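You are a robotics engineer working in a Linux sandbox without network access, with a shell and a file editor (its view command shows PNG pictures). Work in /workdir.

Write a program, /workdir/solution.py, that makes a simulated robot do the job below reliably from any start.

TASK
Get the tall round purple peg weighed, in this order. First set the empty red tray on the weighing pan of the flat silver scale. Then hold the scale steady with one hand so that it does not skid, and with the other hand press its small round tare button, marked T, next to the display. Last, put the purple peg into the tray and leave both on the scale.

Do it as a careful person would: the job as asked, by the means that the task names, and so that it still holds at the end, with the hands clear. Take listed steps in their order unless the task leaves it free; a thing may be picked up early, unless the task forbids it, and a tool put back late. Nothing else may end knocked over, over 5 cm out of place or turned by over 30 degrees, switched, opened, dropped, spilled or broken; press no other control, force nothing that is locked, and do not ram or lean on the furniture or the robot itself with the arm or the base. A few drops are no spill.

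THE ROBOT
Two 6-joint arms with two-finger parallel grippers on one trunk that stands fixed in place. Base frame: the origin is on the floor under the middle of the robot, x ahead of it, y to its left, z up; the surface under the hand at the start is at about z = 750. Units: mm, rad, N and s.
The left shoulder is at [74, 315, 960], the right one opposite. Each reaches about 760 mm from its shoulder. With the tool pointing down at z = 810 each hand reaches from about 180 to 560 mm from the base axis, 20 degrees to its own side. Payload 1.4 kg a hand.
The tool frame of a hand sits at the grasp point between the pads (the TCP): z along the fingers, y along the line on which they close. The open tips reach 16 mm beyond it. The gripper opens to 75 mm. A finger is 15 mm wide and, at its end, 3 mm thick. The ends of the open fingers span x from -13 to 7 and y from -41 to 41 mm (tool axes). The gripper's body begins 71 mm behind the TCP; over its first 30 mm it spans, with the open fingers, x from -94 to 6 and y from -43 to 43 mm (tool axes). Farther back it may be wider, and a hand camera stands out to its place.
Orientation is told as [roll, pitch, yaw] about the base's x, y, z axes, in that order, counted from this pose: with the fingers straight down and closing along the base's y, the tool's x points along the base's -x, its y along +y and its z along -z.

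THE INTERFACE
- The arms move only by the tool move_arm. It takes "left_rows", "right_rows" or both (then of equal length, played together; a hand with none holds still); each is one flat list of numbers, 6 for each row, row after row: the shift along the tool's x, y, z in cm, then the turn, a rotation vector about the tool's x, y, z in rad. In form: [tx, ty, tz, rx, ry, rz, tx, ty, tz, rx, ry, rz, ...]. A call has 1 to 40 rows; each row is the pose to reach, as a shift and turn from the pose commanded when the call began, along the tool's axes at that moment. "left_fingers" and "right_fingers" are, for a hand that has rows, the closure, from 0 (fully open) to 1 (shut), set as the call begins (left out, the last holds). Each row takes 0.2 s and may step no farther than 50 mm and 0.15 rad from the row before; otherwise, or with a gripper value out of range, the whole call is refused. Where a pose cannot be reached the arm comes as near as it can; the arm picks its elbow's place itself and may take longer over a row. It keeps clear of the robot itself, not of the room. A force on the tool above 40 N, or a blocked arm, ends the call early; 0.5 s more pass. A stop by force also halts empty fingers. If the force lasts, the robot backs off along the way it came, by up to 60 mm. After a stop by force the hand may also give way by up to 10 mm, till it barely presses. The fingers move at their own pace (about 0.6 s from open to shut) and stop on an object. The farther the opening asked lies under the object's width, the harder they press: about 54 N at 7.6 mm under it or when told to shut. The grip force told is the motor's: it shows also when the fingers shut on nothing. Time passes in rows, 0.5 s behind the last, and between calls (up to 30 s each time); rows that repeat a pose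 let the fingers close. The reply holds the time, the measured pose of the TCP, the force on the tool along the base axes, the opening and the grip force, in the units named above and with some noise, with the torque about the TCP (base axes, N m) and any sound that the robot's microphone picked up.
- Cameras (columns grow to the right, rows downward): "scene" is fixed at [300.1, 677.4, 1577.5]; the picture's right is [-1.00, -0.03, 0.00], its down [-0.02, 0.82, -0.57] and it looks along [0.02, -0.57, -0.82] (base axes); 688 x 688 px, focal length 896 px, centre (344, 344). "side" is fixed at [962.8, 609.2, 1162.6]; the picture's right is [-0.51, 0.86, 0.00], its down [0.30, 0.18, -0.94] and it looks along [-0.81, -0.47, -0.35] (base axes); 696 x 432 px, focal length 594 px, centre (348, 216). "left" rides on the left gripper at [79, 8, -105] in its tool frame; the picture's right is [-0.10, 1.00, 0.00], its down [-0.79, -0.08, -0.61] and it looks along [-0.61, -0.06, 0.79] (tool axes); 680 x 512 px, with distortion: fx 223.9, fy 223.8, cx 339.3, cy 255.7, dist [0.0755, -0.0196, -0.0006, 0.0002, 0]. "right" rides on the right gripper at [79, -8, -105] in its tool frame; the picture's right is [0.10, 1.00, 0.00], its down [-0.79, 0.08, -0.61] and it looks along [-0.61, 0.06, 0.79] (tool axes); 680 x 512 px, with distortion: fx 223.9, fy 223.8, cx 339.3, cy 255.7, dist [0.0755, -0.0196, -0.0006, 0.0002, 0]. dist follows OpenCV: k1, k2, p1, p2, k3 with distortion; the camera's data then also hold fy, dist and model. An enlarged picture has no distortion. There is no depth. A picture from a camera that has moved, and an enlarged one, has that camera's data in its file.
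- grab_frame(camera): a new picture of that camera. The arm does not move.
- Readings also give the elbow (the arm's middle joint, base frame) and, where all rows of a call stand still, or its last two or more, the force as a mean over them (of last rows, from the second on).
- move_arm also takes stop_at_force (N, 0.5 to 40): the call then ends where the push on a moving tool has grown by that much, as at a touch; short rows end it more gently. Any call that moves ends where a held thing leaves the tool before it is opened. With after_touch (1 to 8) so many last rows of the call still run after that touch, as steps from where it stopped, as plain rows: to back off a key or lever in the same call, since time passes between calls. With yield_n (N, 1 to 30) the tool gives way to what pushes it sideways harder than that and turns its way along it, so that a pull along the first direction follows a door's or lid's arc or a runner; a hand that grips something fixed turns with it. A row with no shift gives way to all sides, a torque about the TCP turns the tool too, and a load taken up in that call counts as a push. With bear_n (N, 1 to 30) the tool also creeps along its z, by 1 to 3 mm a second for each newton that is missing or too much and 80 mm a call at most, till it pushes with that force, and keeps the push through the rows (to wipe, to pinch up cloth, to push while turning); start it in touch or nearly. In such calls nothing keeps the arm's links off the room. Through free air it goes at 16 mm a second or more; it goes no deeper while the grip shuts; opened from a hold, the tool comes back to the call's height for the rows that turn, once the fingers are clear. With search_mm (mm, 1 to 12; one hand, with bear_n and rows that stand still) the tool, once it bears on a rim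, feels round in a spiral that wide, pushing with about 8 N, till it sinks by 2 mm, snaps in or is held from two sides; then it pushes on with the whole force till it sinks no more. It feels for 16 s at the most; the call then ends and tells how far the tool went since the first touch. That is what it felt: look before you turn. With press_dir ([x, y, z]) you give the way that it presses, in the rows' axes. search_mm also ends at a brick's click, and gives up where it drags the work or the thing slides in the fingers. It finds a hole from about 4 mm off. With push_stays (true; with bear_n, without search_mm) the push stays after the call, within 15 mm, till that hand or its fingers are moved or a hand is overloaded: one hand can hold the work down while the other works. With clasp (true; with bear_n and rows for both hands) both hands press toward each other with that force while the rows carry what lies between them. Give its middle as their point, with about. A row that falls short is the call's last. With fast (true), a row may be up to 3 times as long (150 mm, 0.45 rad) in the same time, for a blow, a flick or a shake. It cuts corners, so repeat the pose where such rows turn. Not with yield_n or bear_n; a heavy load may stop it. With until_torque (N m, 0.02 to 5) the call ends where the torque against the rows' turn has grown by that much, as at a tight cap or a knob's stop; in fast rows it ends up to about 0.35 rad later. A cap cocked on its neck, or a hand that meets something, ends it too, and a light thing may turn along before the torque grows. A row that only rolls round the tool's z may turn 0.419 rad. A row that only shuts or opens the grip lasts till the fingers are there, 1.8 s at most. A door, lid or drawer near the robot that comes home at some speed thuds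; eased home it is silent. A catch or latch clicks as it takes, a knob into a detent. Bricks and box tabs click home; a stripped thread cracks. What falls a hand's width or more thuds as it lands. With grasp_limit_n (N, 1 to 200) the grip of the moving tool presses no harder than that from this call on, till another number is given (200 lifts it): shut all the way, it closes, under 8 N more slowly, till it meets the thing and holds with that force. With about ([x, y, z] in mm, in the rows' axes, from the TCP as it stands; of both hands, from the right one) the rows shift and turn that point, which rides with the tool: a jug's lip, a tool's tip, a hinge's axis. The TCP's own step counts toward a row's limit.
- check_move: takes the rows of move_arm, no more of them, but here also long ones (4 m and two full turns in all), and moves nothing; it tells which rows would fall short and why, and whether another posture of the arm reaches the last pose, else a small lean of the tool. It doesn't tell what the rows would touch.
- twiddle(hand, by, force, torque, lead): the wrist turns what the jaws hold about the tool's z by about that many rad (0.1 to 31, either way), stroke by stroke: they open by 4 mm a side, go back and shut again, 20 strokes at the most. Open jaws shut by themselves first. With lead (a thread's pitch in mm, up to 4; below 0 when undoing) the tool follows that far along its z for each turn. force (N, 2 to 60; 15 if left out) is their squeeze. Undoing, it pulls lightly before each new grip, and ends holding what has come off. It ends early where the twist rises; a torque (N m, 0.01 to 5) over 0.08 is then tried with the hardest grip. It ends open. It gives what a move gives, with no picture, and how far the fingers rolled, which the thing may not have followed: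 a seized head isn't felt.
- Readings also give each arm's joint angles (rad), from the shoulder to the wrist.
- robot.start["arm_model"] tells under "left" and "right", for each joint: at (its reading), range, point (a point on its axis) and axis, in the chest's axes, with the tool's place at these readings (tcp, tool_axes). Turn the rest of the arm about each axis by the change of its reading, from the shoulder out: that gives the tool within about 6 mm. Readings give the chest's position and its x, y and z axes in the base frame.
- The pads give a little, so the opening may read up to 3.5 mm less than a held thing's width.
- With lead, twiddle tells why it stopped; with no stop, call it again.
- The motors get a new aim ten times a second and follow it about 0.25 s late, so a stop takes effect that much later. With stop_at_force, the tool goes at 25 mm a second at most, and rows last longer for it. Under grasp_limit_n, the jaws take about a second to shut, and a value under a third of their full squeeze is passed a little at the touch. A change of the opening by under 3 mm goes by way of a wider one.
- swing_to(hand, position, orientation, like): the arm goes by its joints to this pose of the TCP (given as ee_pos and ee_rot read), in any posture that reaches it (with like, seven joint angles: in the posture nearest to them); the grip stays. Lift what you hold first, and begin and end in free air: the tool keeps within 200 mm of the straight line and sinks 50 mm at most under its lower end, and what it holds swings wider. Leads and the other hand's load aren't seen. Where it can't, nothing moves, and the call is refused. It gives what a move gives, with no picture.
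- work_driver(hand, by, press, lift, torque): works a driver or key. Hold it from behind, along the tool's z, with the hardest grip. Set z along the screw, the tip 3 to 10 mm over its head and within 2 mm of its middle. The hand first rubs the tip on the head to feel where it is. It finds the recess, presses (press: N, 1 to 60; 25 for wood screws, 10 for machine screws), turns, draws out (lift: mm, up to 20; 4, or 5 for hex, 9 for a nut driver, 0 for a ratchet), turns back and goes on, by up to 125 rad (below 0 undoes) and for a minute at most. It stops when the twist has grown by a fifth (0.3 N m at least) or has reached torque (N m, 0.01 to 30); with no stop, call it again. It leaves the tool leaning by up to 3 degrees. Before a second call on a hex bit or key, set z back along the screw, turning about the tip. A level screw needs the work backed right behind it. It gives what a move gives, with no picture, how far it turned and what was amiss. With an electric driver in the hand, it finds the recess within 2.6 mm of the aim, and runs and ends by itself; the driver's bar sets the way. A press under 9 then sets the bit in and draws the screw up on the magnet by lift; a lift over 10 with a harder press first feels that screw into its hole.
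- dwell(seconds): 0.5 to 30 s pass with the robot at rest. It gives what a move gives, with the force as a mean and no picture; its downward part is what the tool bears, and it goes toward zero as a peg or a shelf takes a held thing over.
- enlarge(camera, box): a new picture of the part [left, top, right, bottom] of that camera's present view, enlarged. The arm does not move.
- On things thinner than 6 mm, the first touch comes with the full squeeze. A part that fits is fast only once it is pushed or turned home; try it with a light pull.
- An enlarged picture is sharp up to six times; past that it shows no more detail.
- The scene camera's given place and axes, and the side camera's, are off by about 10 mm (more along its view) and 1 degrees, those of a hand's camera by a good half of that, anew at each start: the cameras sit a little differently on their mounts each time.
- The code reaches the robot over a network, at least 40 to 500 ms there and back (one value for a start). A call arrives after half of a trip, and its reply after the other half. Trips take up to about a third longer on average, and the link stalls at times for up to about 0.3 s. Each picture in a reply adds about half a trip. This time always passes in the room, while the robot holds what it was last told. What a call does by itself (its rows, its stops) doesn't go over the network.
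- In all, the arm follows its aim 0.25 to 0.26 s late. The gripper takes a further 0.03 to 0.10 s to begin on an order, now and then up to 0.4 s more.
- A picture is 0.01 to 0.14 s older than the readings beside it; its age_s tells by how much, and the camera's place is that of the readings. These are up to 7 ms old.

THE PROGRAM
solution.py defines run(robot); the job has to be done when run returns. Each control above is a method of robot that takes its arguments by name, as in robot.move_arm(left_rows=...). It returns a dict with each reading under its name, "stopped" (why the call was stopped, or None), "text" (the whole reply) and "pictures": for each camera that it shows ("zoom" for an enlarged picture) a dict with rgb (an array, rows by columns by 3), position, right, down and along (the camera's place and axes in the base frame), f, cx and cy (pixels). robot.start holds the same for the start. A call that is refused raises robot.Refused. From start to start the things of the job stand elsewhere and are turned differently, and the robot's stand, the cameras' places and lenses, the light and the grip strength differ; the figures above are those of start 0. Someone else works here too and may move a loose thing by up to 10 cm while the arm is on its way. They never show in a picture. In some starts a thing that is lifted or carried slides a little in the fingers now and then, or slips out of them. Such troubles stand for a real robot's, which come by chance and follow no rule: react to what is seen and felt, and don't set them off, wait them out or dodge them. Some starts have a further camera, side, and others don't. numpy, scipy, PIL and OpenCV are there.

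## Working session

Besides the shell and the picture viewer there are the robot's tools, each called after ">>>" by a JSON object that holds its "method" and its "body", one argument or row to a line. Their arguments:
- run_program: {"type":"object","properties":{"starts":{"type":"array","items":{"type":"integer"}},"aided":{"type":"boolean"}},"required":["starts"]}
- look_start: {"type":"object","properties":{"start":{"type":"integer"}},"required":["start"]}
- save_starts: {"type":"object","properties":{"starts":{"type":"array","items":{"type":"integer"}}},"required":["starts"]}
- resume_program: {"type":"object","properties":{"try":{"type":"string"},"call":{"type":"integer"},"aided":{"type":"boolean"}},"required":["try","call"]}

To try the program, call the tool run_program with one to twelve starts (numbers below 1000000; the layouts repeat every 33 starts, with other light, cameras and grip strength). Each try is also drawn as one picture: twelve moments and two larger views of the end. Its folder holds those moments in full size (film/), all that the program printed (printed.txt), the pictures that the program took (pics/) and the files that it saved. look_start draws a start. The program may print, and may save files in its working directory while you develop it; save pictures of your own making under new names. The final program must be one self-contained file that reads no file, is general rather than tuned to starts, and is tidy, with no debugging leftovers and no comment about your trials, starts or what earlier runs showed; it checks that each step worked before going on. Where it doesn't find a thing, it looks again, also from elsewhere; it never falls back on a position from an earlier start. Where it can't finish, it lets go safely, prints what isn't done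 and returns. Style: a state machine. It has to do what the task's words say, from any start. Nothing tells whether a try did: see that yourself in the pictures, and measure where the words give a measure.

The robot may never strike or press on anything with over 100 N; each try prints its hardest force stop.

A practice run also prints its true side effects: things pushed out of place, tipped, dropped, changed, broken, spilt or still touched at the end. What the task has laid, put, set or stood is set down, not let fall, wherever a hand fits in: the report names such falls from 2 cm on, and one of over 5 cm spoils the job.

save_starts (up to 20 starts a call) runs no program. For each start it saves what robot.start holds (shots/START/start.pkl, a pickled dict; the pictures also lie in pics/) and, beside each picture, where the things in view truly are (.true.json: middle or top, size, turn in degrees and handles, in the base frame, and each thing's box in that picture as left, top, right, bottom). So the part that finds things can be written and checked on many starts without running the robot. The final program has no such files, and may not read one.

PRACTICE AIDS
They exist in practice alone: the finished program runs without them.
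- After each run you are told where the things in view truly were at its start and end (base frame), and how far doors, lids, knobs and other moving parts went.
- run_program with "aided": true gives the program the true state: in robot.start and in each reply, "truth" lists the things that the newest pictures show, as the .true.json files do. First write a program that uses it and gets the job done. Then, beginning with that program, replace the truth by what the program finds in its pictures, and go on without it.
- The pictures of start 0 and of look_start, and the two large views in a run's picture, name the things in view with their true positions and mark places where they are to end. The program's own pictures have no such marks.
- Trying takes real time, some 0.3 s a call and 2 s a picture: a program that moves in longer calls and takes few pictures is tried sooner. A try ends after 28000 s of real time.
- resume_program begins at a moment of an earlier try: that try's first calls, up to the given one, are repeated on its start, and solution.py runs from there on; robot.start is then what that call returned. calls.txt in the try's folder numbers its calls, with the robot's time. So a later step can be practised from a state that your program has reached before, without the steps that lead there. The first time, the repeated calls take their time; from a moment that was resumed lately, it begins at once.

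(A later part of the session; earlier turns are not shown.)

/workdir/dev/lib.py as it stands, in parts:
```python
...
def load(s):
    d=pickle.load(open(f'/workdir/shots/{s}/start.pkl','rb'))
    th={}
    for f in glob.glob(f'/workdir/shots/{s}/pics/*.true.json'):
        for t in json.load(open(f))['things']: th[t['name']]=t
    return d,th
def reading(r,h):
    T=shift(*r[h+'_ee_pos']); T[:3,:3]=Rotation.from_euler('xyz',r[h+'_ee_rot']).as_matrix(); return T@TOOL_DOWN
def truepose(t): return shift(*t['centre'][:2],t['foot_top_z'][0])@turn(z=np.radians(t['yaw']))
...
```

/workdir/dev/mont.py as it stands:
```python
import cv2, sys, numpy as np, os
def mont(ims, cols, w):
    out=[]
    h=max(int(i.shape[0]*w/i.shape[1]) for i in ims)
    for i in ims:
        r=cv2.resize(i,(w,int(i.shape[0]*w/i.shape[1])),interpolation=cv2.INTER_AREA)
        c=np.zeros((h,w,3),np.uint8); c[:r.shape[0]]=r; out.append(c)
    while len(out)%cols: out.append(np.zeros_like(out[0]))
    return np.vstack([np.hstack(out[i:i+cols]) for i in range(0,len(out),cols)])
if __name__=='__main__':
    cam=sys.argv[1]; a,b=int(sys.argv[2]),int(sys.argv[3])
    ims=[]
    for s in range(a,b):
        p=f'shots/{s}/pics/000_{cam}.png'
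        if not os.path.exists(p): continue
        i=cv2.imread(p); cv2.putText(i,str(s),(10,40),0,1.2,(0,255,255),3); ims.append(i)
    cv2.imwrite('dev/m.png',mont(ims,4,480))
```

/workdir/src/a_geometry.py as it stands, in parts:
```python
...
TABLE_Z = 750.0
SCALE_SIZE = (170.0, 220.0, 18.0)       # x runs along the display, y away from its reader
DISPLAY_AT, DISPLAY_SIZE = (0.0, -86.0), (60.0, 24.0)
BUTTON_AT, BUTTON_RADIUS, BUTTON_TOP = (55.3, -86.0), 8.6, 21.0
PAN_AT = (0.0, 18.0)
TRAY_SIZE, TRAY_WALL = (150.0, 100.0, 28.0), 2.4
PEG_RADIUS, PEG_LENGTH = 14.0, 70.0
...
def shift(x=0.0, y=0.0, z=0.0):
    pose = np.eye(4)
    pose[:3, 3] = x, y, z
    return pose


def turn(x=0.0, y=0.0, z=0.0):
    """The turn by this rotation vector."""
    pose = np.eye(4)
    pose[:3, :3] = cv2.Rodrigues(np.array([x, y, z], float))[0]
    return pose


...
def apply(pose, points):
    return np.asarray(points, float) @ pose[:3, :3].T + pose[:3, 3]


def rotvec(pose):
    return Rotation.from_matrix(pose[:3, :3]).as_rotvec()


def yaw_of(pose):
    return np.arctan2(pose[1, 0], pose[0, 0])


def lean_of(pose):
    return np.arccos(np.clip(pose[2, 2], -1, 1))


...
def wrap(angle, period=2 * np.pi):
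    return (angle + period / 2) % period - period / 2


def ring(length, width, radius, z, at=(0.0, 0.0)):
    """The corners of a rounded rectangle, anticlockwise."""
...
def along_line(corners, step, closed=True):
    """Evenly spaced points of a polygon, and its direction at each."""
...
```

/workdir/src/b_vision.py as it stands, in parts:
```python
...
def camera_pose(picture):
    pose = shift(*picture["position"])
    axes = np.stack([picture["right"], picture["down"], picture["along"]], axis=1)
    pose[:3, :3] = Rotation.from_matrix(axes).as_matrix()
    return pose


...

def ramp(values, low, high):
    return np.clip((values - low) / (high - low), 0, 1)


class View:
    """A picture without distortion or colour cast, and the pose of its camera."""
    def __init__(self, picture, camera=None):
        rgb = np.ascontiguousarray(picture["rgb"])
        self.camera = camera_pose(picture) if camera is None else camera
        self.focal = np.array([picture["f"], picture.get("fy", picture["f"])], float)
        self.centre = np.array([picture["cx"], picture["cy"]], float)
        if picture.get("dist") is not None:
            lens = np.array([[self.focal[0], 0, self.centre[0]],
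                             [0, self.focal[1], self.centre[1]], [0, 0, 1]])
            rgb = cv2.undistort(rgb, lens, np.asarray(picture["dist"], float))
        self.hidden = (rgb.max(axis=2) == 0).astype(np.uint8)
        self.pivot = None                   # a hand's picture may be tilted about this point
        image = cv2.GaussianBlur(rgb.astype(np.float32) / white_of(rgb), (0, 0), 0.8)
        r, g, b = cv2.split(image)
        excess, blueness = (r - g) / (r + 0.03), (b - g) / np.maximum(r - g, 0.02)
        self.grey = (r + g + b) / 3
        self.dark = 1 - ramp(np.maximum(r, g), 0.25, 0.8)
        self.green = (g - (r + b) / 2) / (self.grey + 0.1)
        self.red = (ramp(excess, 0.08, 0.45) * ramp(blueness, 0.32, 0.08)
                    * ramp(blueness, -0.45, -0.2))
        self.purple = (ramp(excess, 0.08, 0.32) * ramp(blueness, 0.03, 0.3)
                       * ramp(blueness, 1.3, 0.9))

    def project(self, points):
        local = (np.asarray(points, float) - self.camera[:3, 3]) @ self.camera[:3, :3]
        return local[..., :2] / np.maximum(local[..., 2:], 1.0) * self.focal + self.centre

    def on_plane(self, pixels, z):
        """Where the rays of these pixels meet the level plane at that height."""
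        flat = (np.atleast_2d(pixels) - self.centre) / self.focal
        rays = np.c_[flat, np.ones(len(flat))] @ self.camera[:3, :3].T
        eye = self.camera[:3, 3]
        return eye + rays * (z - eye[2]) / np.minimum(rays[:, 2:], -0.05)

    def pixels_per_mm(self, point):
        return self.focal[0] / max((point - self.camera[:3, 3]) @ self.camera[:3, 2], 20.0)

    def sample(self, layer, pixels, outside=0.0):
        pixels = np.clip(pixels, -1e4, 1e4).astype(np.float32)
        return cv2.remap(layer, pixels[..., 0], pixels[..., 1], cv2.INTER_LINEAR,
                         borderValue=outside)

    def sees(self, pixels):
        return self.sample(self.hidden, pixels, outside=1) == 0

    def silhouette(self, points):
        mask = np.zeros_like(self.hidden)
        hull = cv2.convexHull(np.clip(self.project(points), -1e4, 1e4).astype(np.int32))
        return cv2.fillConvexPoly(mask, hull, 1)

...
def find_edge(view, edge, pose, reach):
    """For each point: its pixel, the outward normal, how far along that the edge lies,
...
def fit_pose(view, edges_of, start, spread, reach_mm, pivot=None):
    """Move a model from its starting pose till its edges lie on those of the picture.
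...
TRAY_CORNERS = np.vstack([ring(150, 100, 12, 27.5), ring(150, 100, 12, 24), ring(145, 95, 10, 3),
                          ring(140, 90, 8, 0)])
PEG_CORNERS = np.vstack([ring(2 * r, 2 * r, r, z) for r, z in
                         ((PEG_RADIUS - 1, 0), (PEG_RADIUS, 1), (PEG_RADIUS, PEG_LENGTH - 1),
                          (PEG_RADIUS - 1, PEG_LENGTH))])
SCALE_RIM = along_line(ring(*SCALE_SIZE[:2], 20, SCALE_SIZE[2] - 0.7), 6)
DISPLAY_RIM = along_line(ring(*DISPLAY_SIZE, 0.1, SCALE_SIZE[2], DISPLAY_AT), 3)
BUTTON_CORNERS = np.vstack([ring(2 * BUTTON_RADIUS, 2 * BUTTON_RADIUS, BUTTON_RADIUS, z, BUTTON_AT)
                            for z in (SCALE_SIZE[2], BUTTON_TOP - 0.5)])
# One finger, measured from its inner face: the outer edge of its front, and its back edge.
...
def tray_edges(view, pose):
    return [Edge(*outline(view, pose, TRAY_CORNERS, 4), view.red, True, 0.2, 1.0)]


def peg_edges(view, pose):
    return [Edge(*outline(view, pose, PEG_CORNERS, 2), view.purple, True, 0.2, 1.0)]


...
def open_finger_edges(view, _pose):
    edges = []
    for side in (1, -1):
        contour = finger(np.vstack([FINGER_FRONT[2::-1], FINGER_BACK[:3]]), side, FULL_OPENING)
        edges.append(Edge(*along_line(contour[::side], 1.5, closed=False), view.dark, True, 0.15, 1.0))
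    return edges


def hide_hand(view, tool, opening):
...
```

View /workdir/dev/m.png

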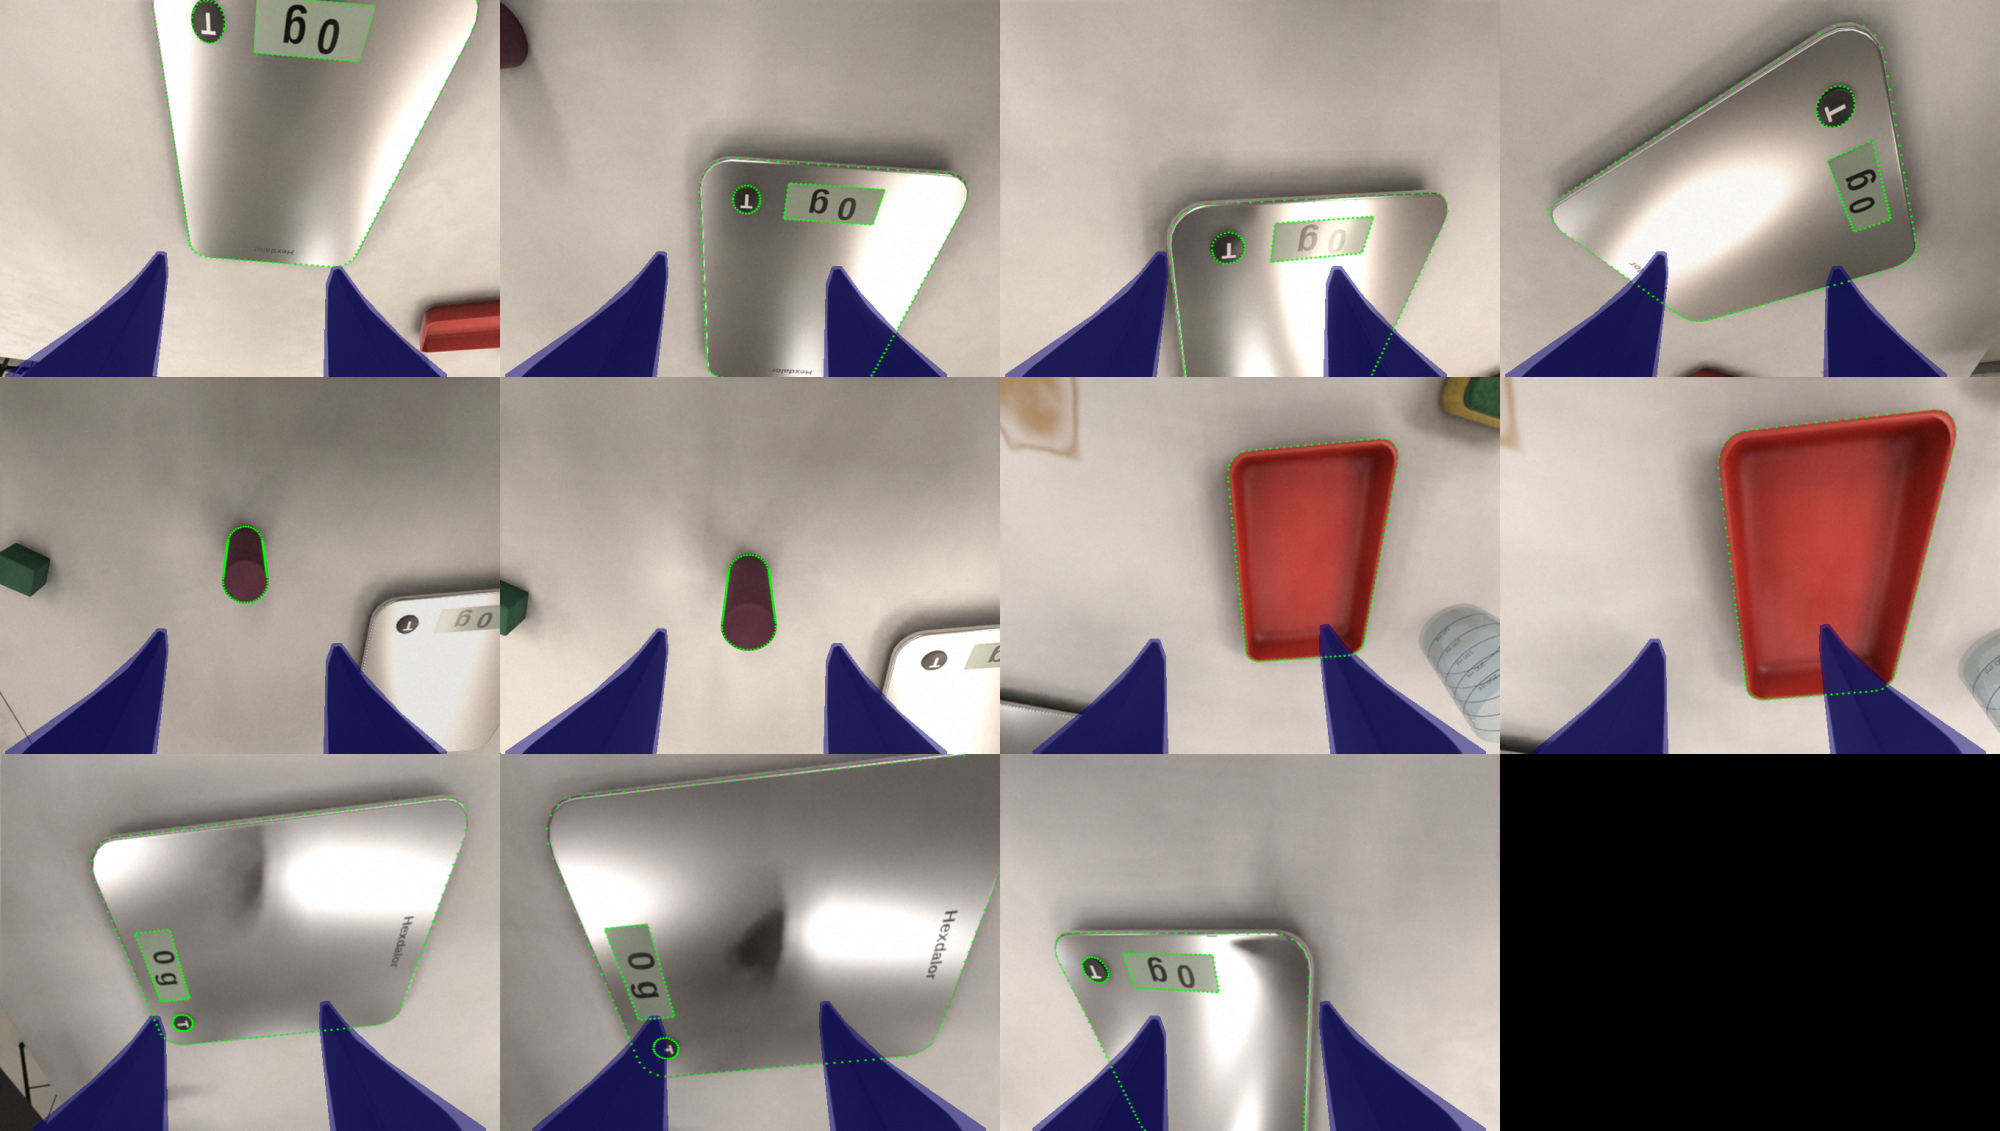

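```bash
cd /workdir/src; python3 - <<'E'
s=open('b_vision.py').read()
a=s.index("        self.grey = (r + g + b) / 3"); b=s.index("    def project(self")
s=s[:a]+'''        self.grey = (r + g + b) / 3
        self.dark, self.red, self.purple = -r, r - g, 4 * (b - g) - r / 2
        self.green = (g - (r + b) / 2) / (self.grey + 0.1)
        self.is_red = (excess > 0.3) & (np.abs(blueness) < 0.2)
        self.is_purple = (excess > 0.2) & (blueness > 0.2) & (blueness < 0.9)

'''+s[b:]
s=s.replace('''def ramp(values, low, high):
    return np.clip((values - low) / (high - low), 0, 1)


''','')
s=s.replace("view.red, True, 0.2, 1.0","view.red, True, 0.06, 1.0").replace("view.purple, True, 0.2, 1.0","view.purple, True, 0.08, 1.0").replace("view.dark, True, 0.15, 1.0","view.dark, True, 0.08, 1.0")
open('b_vision.py','w').write(s)
E
cd ../dev; cat > t8.py <<'E'
from lib import *
from scipy.optimize import least_squares
obs=[]
for s in (1,4,6,14):
    L=pickle.load(open(f'../runs/005_start{s}/log.pkl','rb'))
    T={t['name']:t for t in L[0][5]}
    NM={};MM={}
    for h,i in(('left',3),('right',6)):
        p=L[i][3]; M=inv(reading(L[i][4],h))@camera_pose(p); NM[h]=M
        f=fit_pose(View(p,M),open_finger_edges,np.eye(4),(6,6,6,0.01,0.01),14,M[:3,3]); MM[h]=inv(f.pose)@M
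        p=L[i+1][3]; f2=fit_pose(View(p,M),open_finger_edges,np.eye(4),(6,6,6,0.01,0.01),14,M[:3,3])
        print(s,h,'mount',f.pose[:3,3],'raw',f2.pose[:3,3])
    for tag,h,box,p,r,_ in L[9:]:
        tool=camera_pose(p)@inv(NM[h]); v=View(p,tool@MM[h]); hide_hand(v,tool,r[h+'_grip_width'])
        name,eo={'scale':('bench scale',scale_edges),'tray':('sorting tray',tray_edges),'peg':('thick peg',peg_edges)}[tag]
        P=truepose(T[name])
        f=fit_pose(v,eo,P,(15,15,8,0.08,0.07),25,tool[:3,3])
        f=fit_pose(v,eo,f.pose,(15,15,8,0.08,0.07),6,tool[:3,3])
        true_tool=P@inv(f.pose)@tool
        if tag!='scale': print('  ',h,tag,'dp',true_tool[:3,3]-tool[:3,3],np.degrees(rotvec(true_tool@inv(tool))),np.array(f.support))
        if tag=='scale' and f.support[1]>0.8 and f.support[2]>0.7:
            o=[]
            for e in eo(v,f.pose):
                px,n,g,vis,fo=find_edge(v,e,f.pose,int(3*v.pixels_per_mm(f.pose[:3,3]))+1)
                o.append((e.points[fo],n[fo],((px*n).sum(1)+g)[fo],e.directions[fo]))
            obs.append((v,f.pose,o))
print(len(obs))
def res(x,split=False):
    out=[];parts=[[],[],[],[]]
    for i,(v,P,o) in enumerate(obs):
        d=x[10+6*i:16+6*i]; Q=P@shift(*d[:3])@turn(*d[3:]/100); k=v.pixels_per_mm(P[:3,3])
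        eye=apply(inv(Q),v.camera[:3,3])
        pts,n,t,di=o[0]; out_n=np.c_[di[:,1],-di[:,0],0*di[:,0]]; out_n/=norm(out_n,axis=1,keepdims=True)
        near=((eye-pts)*out_n).sum(1)>0
        pts=pts+out_n*np.where(near,x[0],x[1])[:,None]
        r=((v.project(apply(Q,pts))*n).sum(1)-t)/k; parts[0]+=list(r[near]); parts[1]+=list(r[~near]); out.append(r*np.where(near,0.3,1))
        pts,n,t,_=o[1]; c=np.array([*DISPLAY_AT,18]); pts=(pts-c)*[1+x[2]/60,1+x[3]/24,1]+c+[0,x[4],x[5]]
        r=((v.project(apply(Q,pts))*n).sum(1)-t)/k; parts[2]+=list(r); out.append(r)
        pts,n,t,_=o[2]; c=np.array([*BUTTON_AT,18]); pts=(pts-c)*[1+x[6]/8.6,1+x[6]/8.6,1+x[7]/2.5]+c+[x[8],x[9],0]
        r=((v.project(apply(Q,pts))*n).sum(1)-t)/k; parts[3]+=list(r); out.append(r)
    if split: return parts
    return np.concatenate(out+[x[:10]*0.3])
r=least_squares(res,np.zeros(10+6*len(obs)),loss='soft_l1',f_scale=0.3)
print('rim near,far; disp w,h,y,z; btn r,h,x,y',r.x[:10]); print([np.percentile(p,[10,50,90]) for p in res(r.x,True)])
E
python3 t8.py
```

```text
1 left mount [  4.93  -3.82 -10.18] raw [  5.03  -3.89 -10.59]
1 right mount [-6.19 -4.35  7.62] raw [-6.07 -4.54  7.18]
   right peg dp [-2.88 -0.13  3.3 ] [1.21 0.67 0.78] [1.]
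   right peg dp [-2.76 -0.61  3.32] [ 1.26  0.56 -0.94] [1.]
   left tray dp [-1.32  2.97  1.39] [-0.03  3.31 -0.59] [1.]
   left tray dp [-1.44  1.75  1.6 ] [-0.05  3.4  -0.75] [1.]
4 left mount [ 3.76 -3.58 -0.  ] raw [ 3.89 -3.64 -0.63]
4 right mount [ 3.66  0.75 -4.45] raw [ 3.76  0.58 -4.91]
   right peg dp [-2.07  0.5   2.28] [-0.09 -1.45  0.2 ] [1.]
   right peg dp [-1.06 -0.31  1.72] [-0.12 -1.54 -0.88] [1.]
   left tray dp [-0.93  3.5   3.12] [ 0.57 -0.91  0.76] [1.]
   left tray dp [-0.52  2.49  2.97] [ 0.71 -0.89  0.77] [1.]
6 left mount [ 7.18 11.33 -3.21] raw [ 7.27 11.2  -3.35]
6 right mount [-2.83 -1.46 -3.12] raw [-2.73 -1.63 -3.45]
   right peg dp [-1.77  0.66  1.95] [ 0.64 -0.73  0.26] [1.]
   right peg dp [-2.09  1.6   2.16] [ 0.6  -0.8  -0.48] [1.]
   left tray dp [-0.31 -0.46  1.02] [ 1.6  -2.12  0.54] [1.]
   left tray dp [-0.47 -0.2   1.37] [ 1.7  -2.07  0.56] [1.]
14 left mount [ 2.16  3.69 -3.75] raw [ 2.31  3.53 -4.11]
14 right mount [ 5.78 -2.19 -7.02] raw [ 5.83 -2.37 -7.63]
   right peg dp [-2.11  1.17  4.08] [-1.42 -2.52 -0.71] [1.]
   right peg dp [-1.73  0.45  3.05] [-1.41 -2.57 -0.85] [1.]
   left tray dp [-0.73  1.88  3.09] [-2.47 -2.28  0.48] [1.]
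   left tray dp [ 7.89 17.46  1.55] [ 1.93 -0.48 -0.3 ] [0.34]
21
rim near,far; disp w,h,y,z; btn r,h,x,y [-0.61 -1.16  0.16  0.16  0.08  0.22  0.43 -1.01 -0.21  0.17]
[array([-2.39,  0.05,  1.31]), array([-0.61,  0.  ,  0.48]), array([-0.33,  0.02,  0.34]), array([-0.25, -0.01,  0.24])]
```

```bash
cd /workdir/src; python3 - <<'E'
s=open('a_geometry.py').read()
s=s.replace("BUTTON_AT, BUTTON_RADIUS, BUTTON_TOP = (55.3, -86.0), 8.6, 21.0","BUTTON_AT, BUTTON_RADIUS, BUTTON_TOP = (55.0, -86.0), 9.0, 20.5")
s=s.replace("PAN_AT = (0.0, 18.0)","PAN_AT, PAN_SIZE = (0.0, 18.0), (146.0, 140.0)")
open('a_geometry.py','w').write(s)
s=open('b_vision.py').read()
s=s.replace("SCALE_RIM = along_line(ring(*SCALE_SIZE[:2], 20, SCALE_SIZE[2] - 0.7), 6)","SCALE_RIM = along_line(ring(SCALE_SIZE[0] - 2, SCALE_SIZE[1] - 2, 19, SCALE_SIZE[2] - 0.7), 6)")
s=s.replace("BUTTON_TOP - 0.5)])","BUTTON_TOP - 0.8)])")
open('b_vision.py','w').write(s)
E
cat > c_find.py <<'E'

# ---------------------------------------------------------------------------- finding things

WORK_AREA = (60, 860, -560, 680)        # least and greatest x and y


def top_view(view, z, step):
    """A level grid over the work area, and its pixels in the picture."""
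    xs, ys = np.arange(*WORK_AREA[:2], step), np.arange(*WORK_AREA[2:], step)
    grid = np.stack([*np.meshgrid(xs, ys), np.full((len(ys), len(xs)), z)], axis=-1)
    return grid, view.project(grid)


def scale_guesses(view, _floors):
    """Poses at which a small dark disc has a greenish field beside it."""
    grid, pixels = top_view(view, TABLE_Z + SCALE_SIZE[2], 2)
    clear = view.sees(pixels)
    grey = cv2.blur(view.sample(view.grey, pixels), (2, 2))
    green = cv2.blur(view.sample(view.green, pixels), (2, 2)) * clear
    around = np.sort([np.roll(grey, np.rint([7 * np.sin(a), 7 * np.cos(a)]).astype(int), (0, 1))
                      for a in np.arange(8) * np.pi / 4], axis=0)[2]
    darkness = (around - cv2.blur(grey, (6, 6))) / (around + 0.1) * clear
    rows, columns = np.nonzero((darkness >= cv2.dilate(darkness, np.ones((7, 7)))) & (darkness > 0.06))
    yaws = np.arange(72) * np.pi / 36
    offset = complex(*DISPLAY_AT) - complex(*BUTTON_AT)
    inside = offset + np.array([complex(x, y) for x in (-24, -19, 19, 24) for y in (-6, 0, 6)])
    outside = offset + np.array([complex(x, y) for x in (-20, 0, 20) for y in (-18, 18, 24)])
    guesses = []
    for k in np.argsort(-darkness[rows, columns])[:40]:
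        spot = complex(columns[k], rows[k])
        inner, outer = (view.sample(green, np.stack([p.real, p.imag], axis=-1)) for p in
                        (spot + np.outer(np.exp(1j * yaws), q) / 2 for q in (inside, outside)))
        contrast = np.percentile(inner, 30, axis=1) - np.percentile(outer, 60, axis=1)
        contrast = np.convolve(np.tile(contrast, 3), np.ones(3) / 3, "same")[72:144]
        pose = (shift(*grid[rows[k], columns[k], :2], TABLE_Z) @ turn(z=yaws[contrast.argmax()])
                @ shift(-BUTTON_AT[0], -BUTTON_AT[1]))
        guesses.append((min(contrast.max(), 0.08) * darkness[rows[k], columns[k]] ** 0.5, pose))
    return [pose for score, pose in sorted(guesses, key=lambda g: -g[0])[:4] if score > 0]


def tray_guesses(view, floors):
    """The pose at which a rectangle of the tray's size best covers red and nothing else."""
    guesses = []
    for floor in floors:
        grid, pixels = top_view(view, floor + 0.7 * TRAY_SIZE[2], 5)
        red = view.sample(view.is_red.astype(np.float32), pixels) * view.sees(pixels)
        bare = (view.sample(view.grey, pixels) > 0.45) * view.sees(pixels) * (1 - red)
        if red.sum() < 100:
            continue
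        x, y = np.meshgrid(*[np.arange(-20, 21) * 5.0] * 2)
        best = (0, None)
        for yaw in np.arange(30) * np.pi / 30:
            shape = ((np.abs(x * np.cos(yaw) + y * np.sin(yaw)) < TRAY_SIZE[0] / 2)
                     & (np.abs(y * np.cos(yaw) - x * np.sin(yaw)) < TRAY_SIZE[1] / 2))
            cover = cv2.filter2D((red - bare).astype(np.float32), -1,
                                 cv2.blur(shape.astype(np.float32), (5, 5)))
            _, score, _, (column, row) = cv2.minMaxLoc(cover)
            if score > best[0]:
                best = (score, shift(*grid[row, column, :2], floor) @ turn(z=yaw))
        guesses += [best[1]] if best[0] > 100 else []
    return guesses


def lying_peg(middle, yaw):
    return shift(*middle) @ turn(z=yaw) @ turn(y=np.pi / 2) @ shift(z=-PEG_LENGTH / 2)


def peg_guesses(view, floors):
    """A standing and a lying pose for each purple patch that is large enough."""
    mask = cv2.morphologyEx(view.is_purple.astype(np.uint8), cv2.MORPH_OPEN, np.ones((3, 3)))
    _, labels, stats, middles = cv2.connectedComponentsWithStats(mask)
    guesses = []
    for k in 1 + np.argsort(-stats[1:, cv2.CC_STAT_AREA])[:8]:
        for floor in floors:
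            middle = view.on_plane(middles[k], floor + PEG_LENGTH / 2)[0]
            area = stats[k, cv2.CC_STAT_AREA] / view.pixels_per_mm(middle) ** 2
            if not (400 < area < 6000 and WORK_AREA[0] < middle[0] < WORK_AREA[1]
                    and WORK_AREA[2] < middle[1] < WORK_AREA[3]):
                continue
            spots = view.on_plane(np.argwhere(labels == k)[:, ::-1], floor + PEG_RADIUS)
            axis = np.linalg.eigh(np.cov(spots[:, :2].T))[1][:, 1]
            guesses += [shift(*middle[:2], floor),
                        lying_peg(spots.mean(axis=0), np.arctan2(axis[1], axis[0]))]
    return guesses


def filling(view, mask, corners, pose):
    """The share of a body's visible silhouette that the mask fills."""
    inside = (view.silhouette(apply(pose, corners)) > 0) & (view.hidden == 0)
    return (mask & inside).sum() / max(inside.sum(), 50)


def scale_quality(_view, fit):
    rim, display, button = fit.support
    return (rim + 1.25 * display + button) / 3 if rim > 0.3 else 0.0


def tray_quality(view, fit):
    filled = filling(view, view.is_red | view.is_purple, TRAY_CORNERS, fit.pose)
    return fit.support[0] * min(1, filled / 0.75) * min(1, fit.seen[0] / 0.5)


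def peg_quality(view, fit):
    filled = filling(view, view.is_purple, PEG_CORNERS, fit.pose)
    return fit.support[0] * min(1, filled / 0.75) * min(1, fit.seen[0] / 0.4)


# `good` is the quality from which a fit is believed; `sure` the one that ends the search.
Kind = namedtuple("Kind", "name corners edges guesses quality good sure")
SCALE = Kind("scale", ring(*SCALE_SIZE[:2], 20, SCALE_SIZE[2]), scale_edges, scale_guesses,
             scale_quality, 0.55, 0.8)
TRAY = Kind("tray", TRAY_CORNERS, tray_edges, tray_guesses, tray_quality, 0.65, 0.85)
PEG = Kind("peg", PEG_CORNERS, peg_edges, peg_guesses, peg_quality, 0.7, 0.9)


def refine(view, kind, guess, tilt):
    """The fit from a guess, and its quality."""
    height = 10 if view.pivot is not None else 20
    pivot = guess[:3, 3] if view.pivot is None else view.pivot
    fit = fit_pose(view, kind.edges, guess, (20, 20, height, 0.15, tilt), 14, pivot)
    return kind.quality(view, fit), fit.pose


def recognise(view, kind, floors, hint=None, tilt=0.05):
    """The quality and the pose of the best match for a thing in this view, or None."""
    matches = [] if hint is None else [refine(view, kind, hint, tilt)]
    if not matches or matches[0][0] < kind.sure:
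        matches += [refine(view, kind, guess, tilt) for guess in kind.guesses(view, floors)]
    matches = [match for match in matches if match[0] >= kind.good]
    return max(matches, key=lambda match: match[0], default=None)

E
cd ../dev; cat > t9.py <<'E'
from lib import *
import time
st={}
for s in range(int(sys.argv[1]),int(sys.argv[2])):
    d,th=load(s); line=[]
    for c,p in d['pictures'].items():
        v=View(p)
        if c in('left','right'):
            tool=reading(d,c); M=inv(tool)@camera_pose(p)
            f=fit_pose(View(p,M),open_finger_edges,np.eye(4),(6,6,6,0.01,0.01),14,M[:3,3])
            v=View(p,tool@inv(f.pose)@M); hide_hand(v,tool,75); v.pivot=tool[:3,3]
        for kind,n in((SCALE,'bench scale'),(TRAY,'sorting tray'),(PEG,'thick peg')):
            t0=time.time(); m=recognise(v,kind,[750.],tilt=0.05 if v.pivot is not None else 0.02); dt=time.time()-t0
            P=truepose(th[n]); S=st.setdefault((c,kind.name),[])
            if m is None: S.append([np.nan]*5+[dt]); continue
            mid=[0,0,35] if kind is PEG else [0,0,0]
            e=apply(m[1],mid)-apply(P,mid); dy=np.degrees(wrap(yaw_of(m[1])-yaw_of(P),2*np.pi if kind is SCALE else np.pi)) if kind is not PEG else 0
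            S.append([m[0],norm(e[:2]),abs(e[2]),abs(dy),np.degrees(lean_of(m[1])),dt])
            if norm(e[:2])>40 or abs(dy)>8 or lean_of(m[1])>0.15: print('BAD',s,c,kind.name,np.array(S[-1]),m[1][:3,3])
for k,S in st.items():
    S=np.array(S); print(k,'found',np.isfinite(S[:,0]).sum(),'/',len(S),'med',np.nanmedian(S,0),'max',np.nanmax(S,0),'minq',np.nanmin(S[:,0]).round(2), 'missing',np.where(np.isnan(S[:,0]))[0] if k[0]=='scene' else '')
E
python3 t9.py 0 40
```

```text
BAD 0 right tray [ 0.98 46.29  7.27  7.26  0.42  0.08] [447.5  385.83 742.73]
BAD 0 side scale [  0.62 453.8    5.77 157.23   0.89   0.15] [ 176.84 -318.32  755.77]
BAD 1 left scale [  0.64 612.72   2.92  10.79   1.08   0.14] [ 880.55 -379.01  747.08]
BAD 3 side peg [ 0.88 40.76 30.71  0.   89.41  0.03] [ 253.26 -114.54  753.93]
BAD 4 scene peg [ 1.   32.16 12.96  0.   90.45  0.07] [ 269.55 -211.53  772.31]
BAD 4 side scale [  0.57 638.3    2.09   5.62   0.62   0.15] [694.04 627.85 747.91]
BAD 4 side tray [ 0.8  43.36 15.21  0.33  0.69  0.09] [547.78 435.3  734.79]
BAD 5 side scale [  0.56 518.66   4.91  66.27   0.81   0.13] [ 267.77 -460.32  754.91]
BAD 6 side tray [ 1.   49.24  0.53  0.64  1.39  0.09] [399.07 294.23 750.53]
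BAD 9 side scale [  0.56 520.71   8.78   5.11   0.98   0.14] [699.21 506.52 758.78]
BAD 10 scene peg [ 1.   45.68  8.92  0.    1.06  0.07] [ 442.83 -270.25  741.09]
BAD 10 right tray [ 0.99 46.14  7.31  1.52  0.9   0.09] [647.72 295.74 757.31]
BAD 10 left scale [ 0.99 61.    4.41  5.78  1.99  0.14] [500.16  45.87 754.41]
BAD 10 left peg [ 0.97 78.68 19.63  0.   90.17  0.06] [ 511.84 -239.05  765.48]
BAD 12 scene tray [ 0.97 73.97 33.44  0.42  1.04  0.09] [334.67 299.79 716.56]
BAD 12 scene peg [ 1.   53.75  9.08  0.    0.75  0.08] [ 317.75 -202.32  740.93]
BAD 13 right tray [ 0.7  21.12 10.15 84.78  1.76  0.09] [552.38 378.19 739.85]
BAD 13 left scale [  0.66 575.97   2.47 169.53   0.88   0.13] [ 666.13 -333.11  747.53]
BAD 13 left peg [ 1.   74.63 23.57  0.    1.66  0.1 ] [ 437.7  -101.62  726.44]
BAD 14 left scale [  0.61 612.8    1.35  70.46   0.57   0.13] [ 838.66 -367.96  748.65]
BAD 14 left peg [ 0.77 46.43  6.04  0.    1.29  0.09] [ 265.36 -157.47  756.05]
BAD 15 right tray [ 0.97 49.59  4.31  3.19  4.07  0.1 ] [552.37 254.4  754.31]
BAD 15 left scale [  0.72 525.85   0.69 142.83   2.43   0.13] [ 676.75 -438.79  749.31]
BAD 17 right tray [ 0.92 51.35  8.76  1.26  2.41  0.09] [401.47 466.45 758.76]
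BAD 17 left scale [ 1.06 41.8   4.58  3.48  2.52  0.14] [343.94  81.12 745.42]
BAD 18 left scale [  0.79 654.59   3.32 137.32   0.72   0.11] [ 727.14 -521.83  753.32]
BAD 18 side peg [ 0.77 37.31 27.52  0.   89.88  0.04] [ 198.17 -157.23  757.4 ]
BAD 20 side scale [  0.65 433.21   4.57   9.07   1.63   0.15] [ 349.11 -441.18  745.43]
BAD 20 side peg [ 1.   56.28  3.32  0.    0.32  0.07] [ 277.46 -294.34  746.69]
BAD 21 side scale [  0.64 620.13  11.06  23.22   1.36   0.14] [646.62 543.11 761.06]
BAD 22 side tray [ 0.97 52.68 28.63  1.02  1.03  0.1 ] [395.06 219.15 721.37]
BAD 24 left peg [ 1.   14.69 12.82  0.   90.65  0.04] [ 450.02 -182.51  772.58]
BAD 25 right scale [  0.59 644.85   7.15 178.23   2.76   0.14] [537.83 632.54 757.15]
BAD 25 right tray [ 0.69 59.1   6.41 89.21  1.19  0.08] [657.19 257.55 756.41]
BAD 25 side scale [  0.59 409.     4.59 120.44   1.02   0.13] [ 240.56 -368.06  745.41]
BAD 28 side scale [  0.66 391.41   7.57 155.7    0.38   0.14] [ 250.48 -407.1   742.43]
BAD 30 side scale [  0.6  657.17   9.54  33.41   2.02   0.12] [727.17 506.66 759.54]
BAD 30 side tray [ 1.   43.17 14.98  1.05  0.59  0.08] [393.14 273.62 735.02]
BAD 31 right peg [ 1.   13.59 30.59  0.   88.33  0.07] [ 454.74 -309.89  753.39]
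BAD 32 left scale [  0.64 700.57   2.08  10.88   0.36   0.13] [ 865.86 -451.72  747.92]
BAD 32 side scale [  0.68 597.77   3.87 168.87   0.56   0.14] [ 226.65 -524.77  746.13]
BAD 33 right tray [ 0.99 40.08  7.55  6.5   0.5   0.09] [453.88 383.   742.45]
BAD 34 left scale [  0.71 646.14   7.2  168.99   2.05   0.13] [ 776.38 -526.31  742.8 ]
BAD 34 side peg [ 0.93 41.2  10.55  0.    0.67  0.06] [ 335.69 -268.14  739.45]
BAD 36 left scale [  0.55 596.59   3.2  144.24   3.21   0.14] [ 794.94 -480.31  746.8 ]
BAD 36 side peg [ 0.91 51.51 31.12  0.   89.59  0.07] [ 238.35 -122.12  753.63]
BAD 37 side peg [ 0.88 28.   37.3   0.   89.48  0.03] [ 272.94 -152.48  747.38]
BAD 38 left peg [  1.   636.47  11.07   0.    90.55   0.03] [ 739.22 -651.14  774.27]
('scene', 'scale') found 17 / 40 med [ 1.07 15.14 11.53  0.52  0.72  0.14] max [ 1.08 39.5  30.19  5.95  2.13  0.17] minq 0.56 missing [ 5  6  8 11 12 14 15 17 19 20 21 24 26 27 28 29 30 32 33 34 36 38 39]
('scene', 'tray') found 40 / 40 med [ 0.97 17.92 10.17  0.46  1.5   0.09] max [ 1.   73.97 62.98  2.54  4.51  0.11] minq 0.88 missing []
('scene', 'peg') found 39 / 40 med [ 1.   22.56  9.    0.    0.48  0.04] max [ 1.   53.75 28.05  0.   90.45  0.08] minq 0.96 missing [0]
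('right', 'scale') found 19 / 40 med [ 1.07 10.13  3.86  1.76  2.3   0.13] max [  1.08 644.85  10.5  178.23   4.62   0.15] minq 0.59 missing 
('right', 'tray') found 38 / 40 med [ 0.98 22.79 11.24  1.51  2.47  0.09] max [ 1.   59.1  31.52 89.21  5.5   0.1 ] minq 0.69 missing 
('right', 'peg') found 37 / 40 med [ 1.   10.41  7.22  0.    1.83  0.07] max [ 1.   28.92 30.59  0.   88.33  0.11] minq 0.99 missing 
('left', 'scale') found 21 / 40 med [ 1.   30.25  3.2   2.12  1.68  0.13] max [  1.08 700.57  11.1  169.53   3.92   0.15] minq 0.55 missing 
('left', 'tray') found 30 / 40 med [ 0.96 13.08  6.94  0.84  2.58  0.09] max [ 1.   37.3  23.07  5.62  6.48  0.1 ] minq 0.66 missing 
('left', 'peg') found 16 / 40 med [ 1.   14.47 11.55  0.    1.64  0.  ] max [  1.   636.47  23.57   0.    90.65   0.1 ] minq 0.77 missing 
('side', 'scale') found 18 / 40 med [  0.67 400.21   5.42   5.36   1.     0.14] max [  1.05 657.17  13.77 168.87   2.02   0.16] minq 0.56 missing 
('side', 'tray') found 38 / 40 med [ 1.   17.64  7.01  0.43  1.03  0.09] max [ 1.   52.68 28.63  1.68  2.5   0.11] minq 0.8 missing 
('side', 'peg') found 40 / 40 med [ 1.   13.91  6.49  0.    0.27  0.03] max [ 1.   56.28 37.3   0.   89.88  0.08] minq 0.77 missing 
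```

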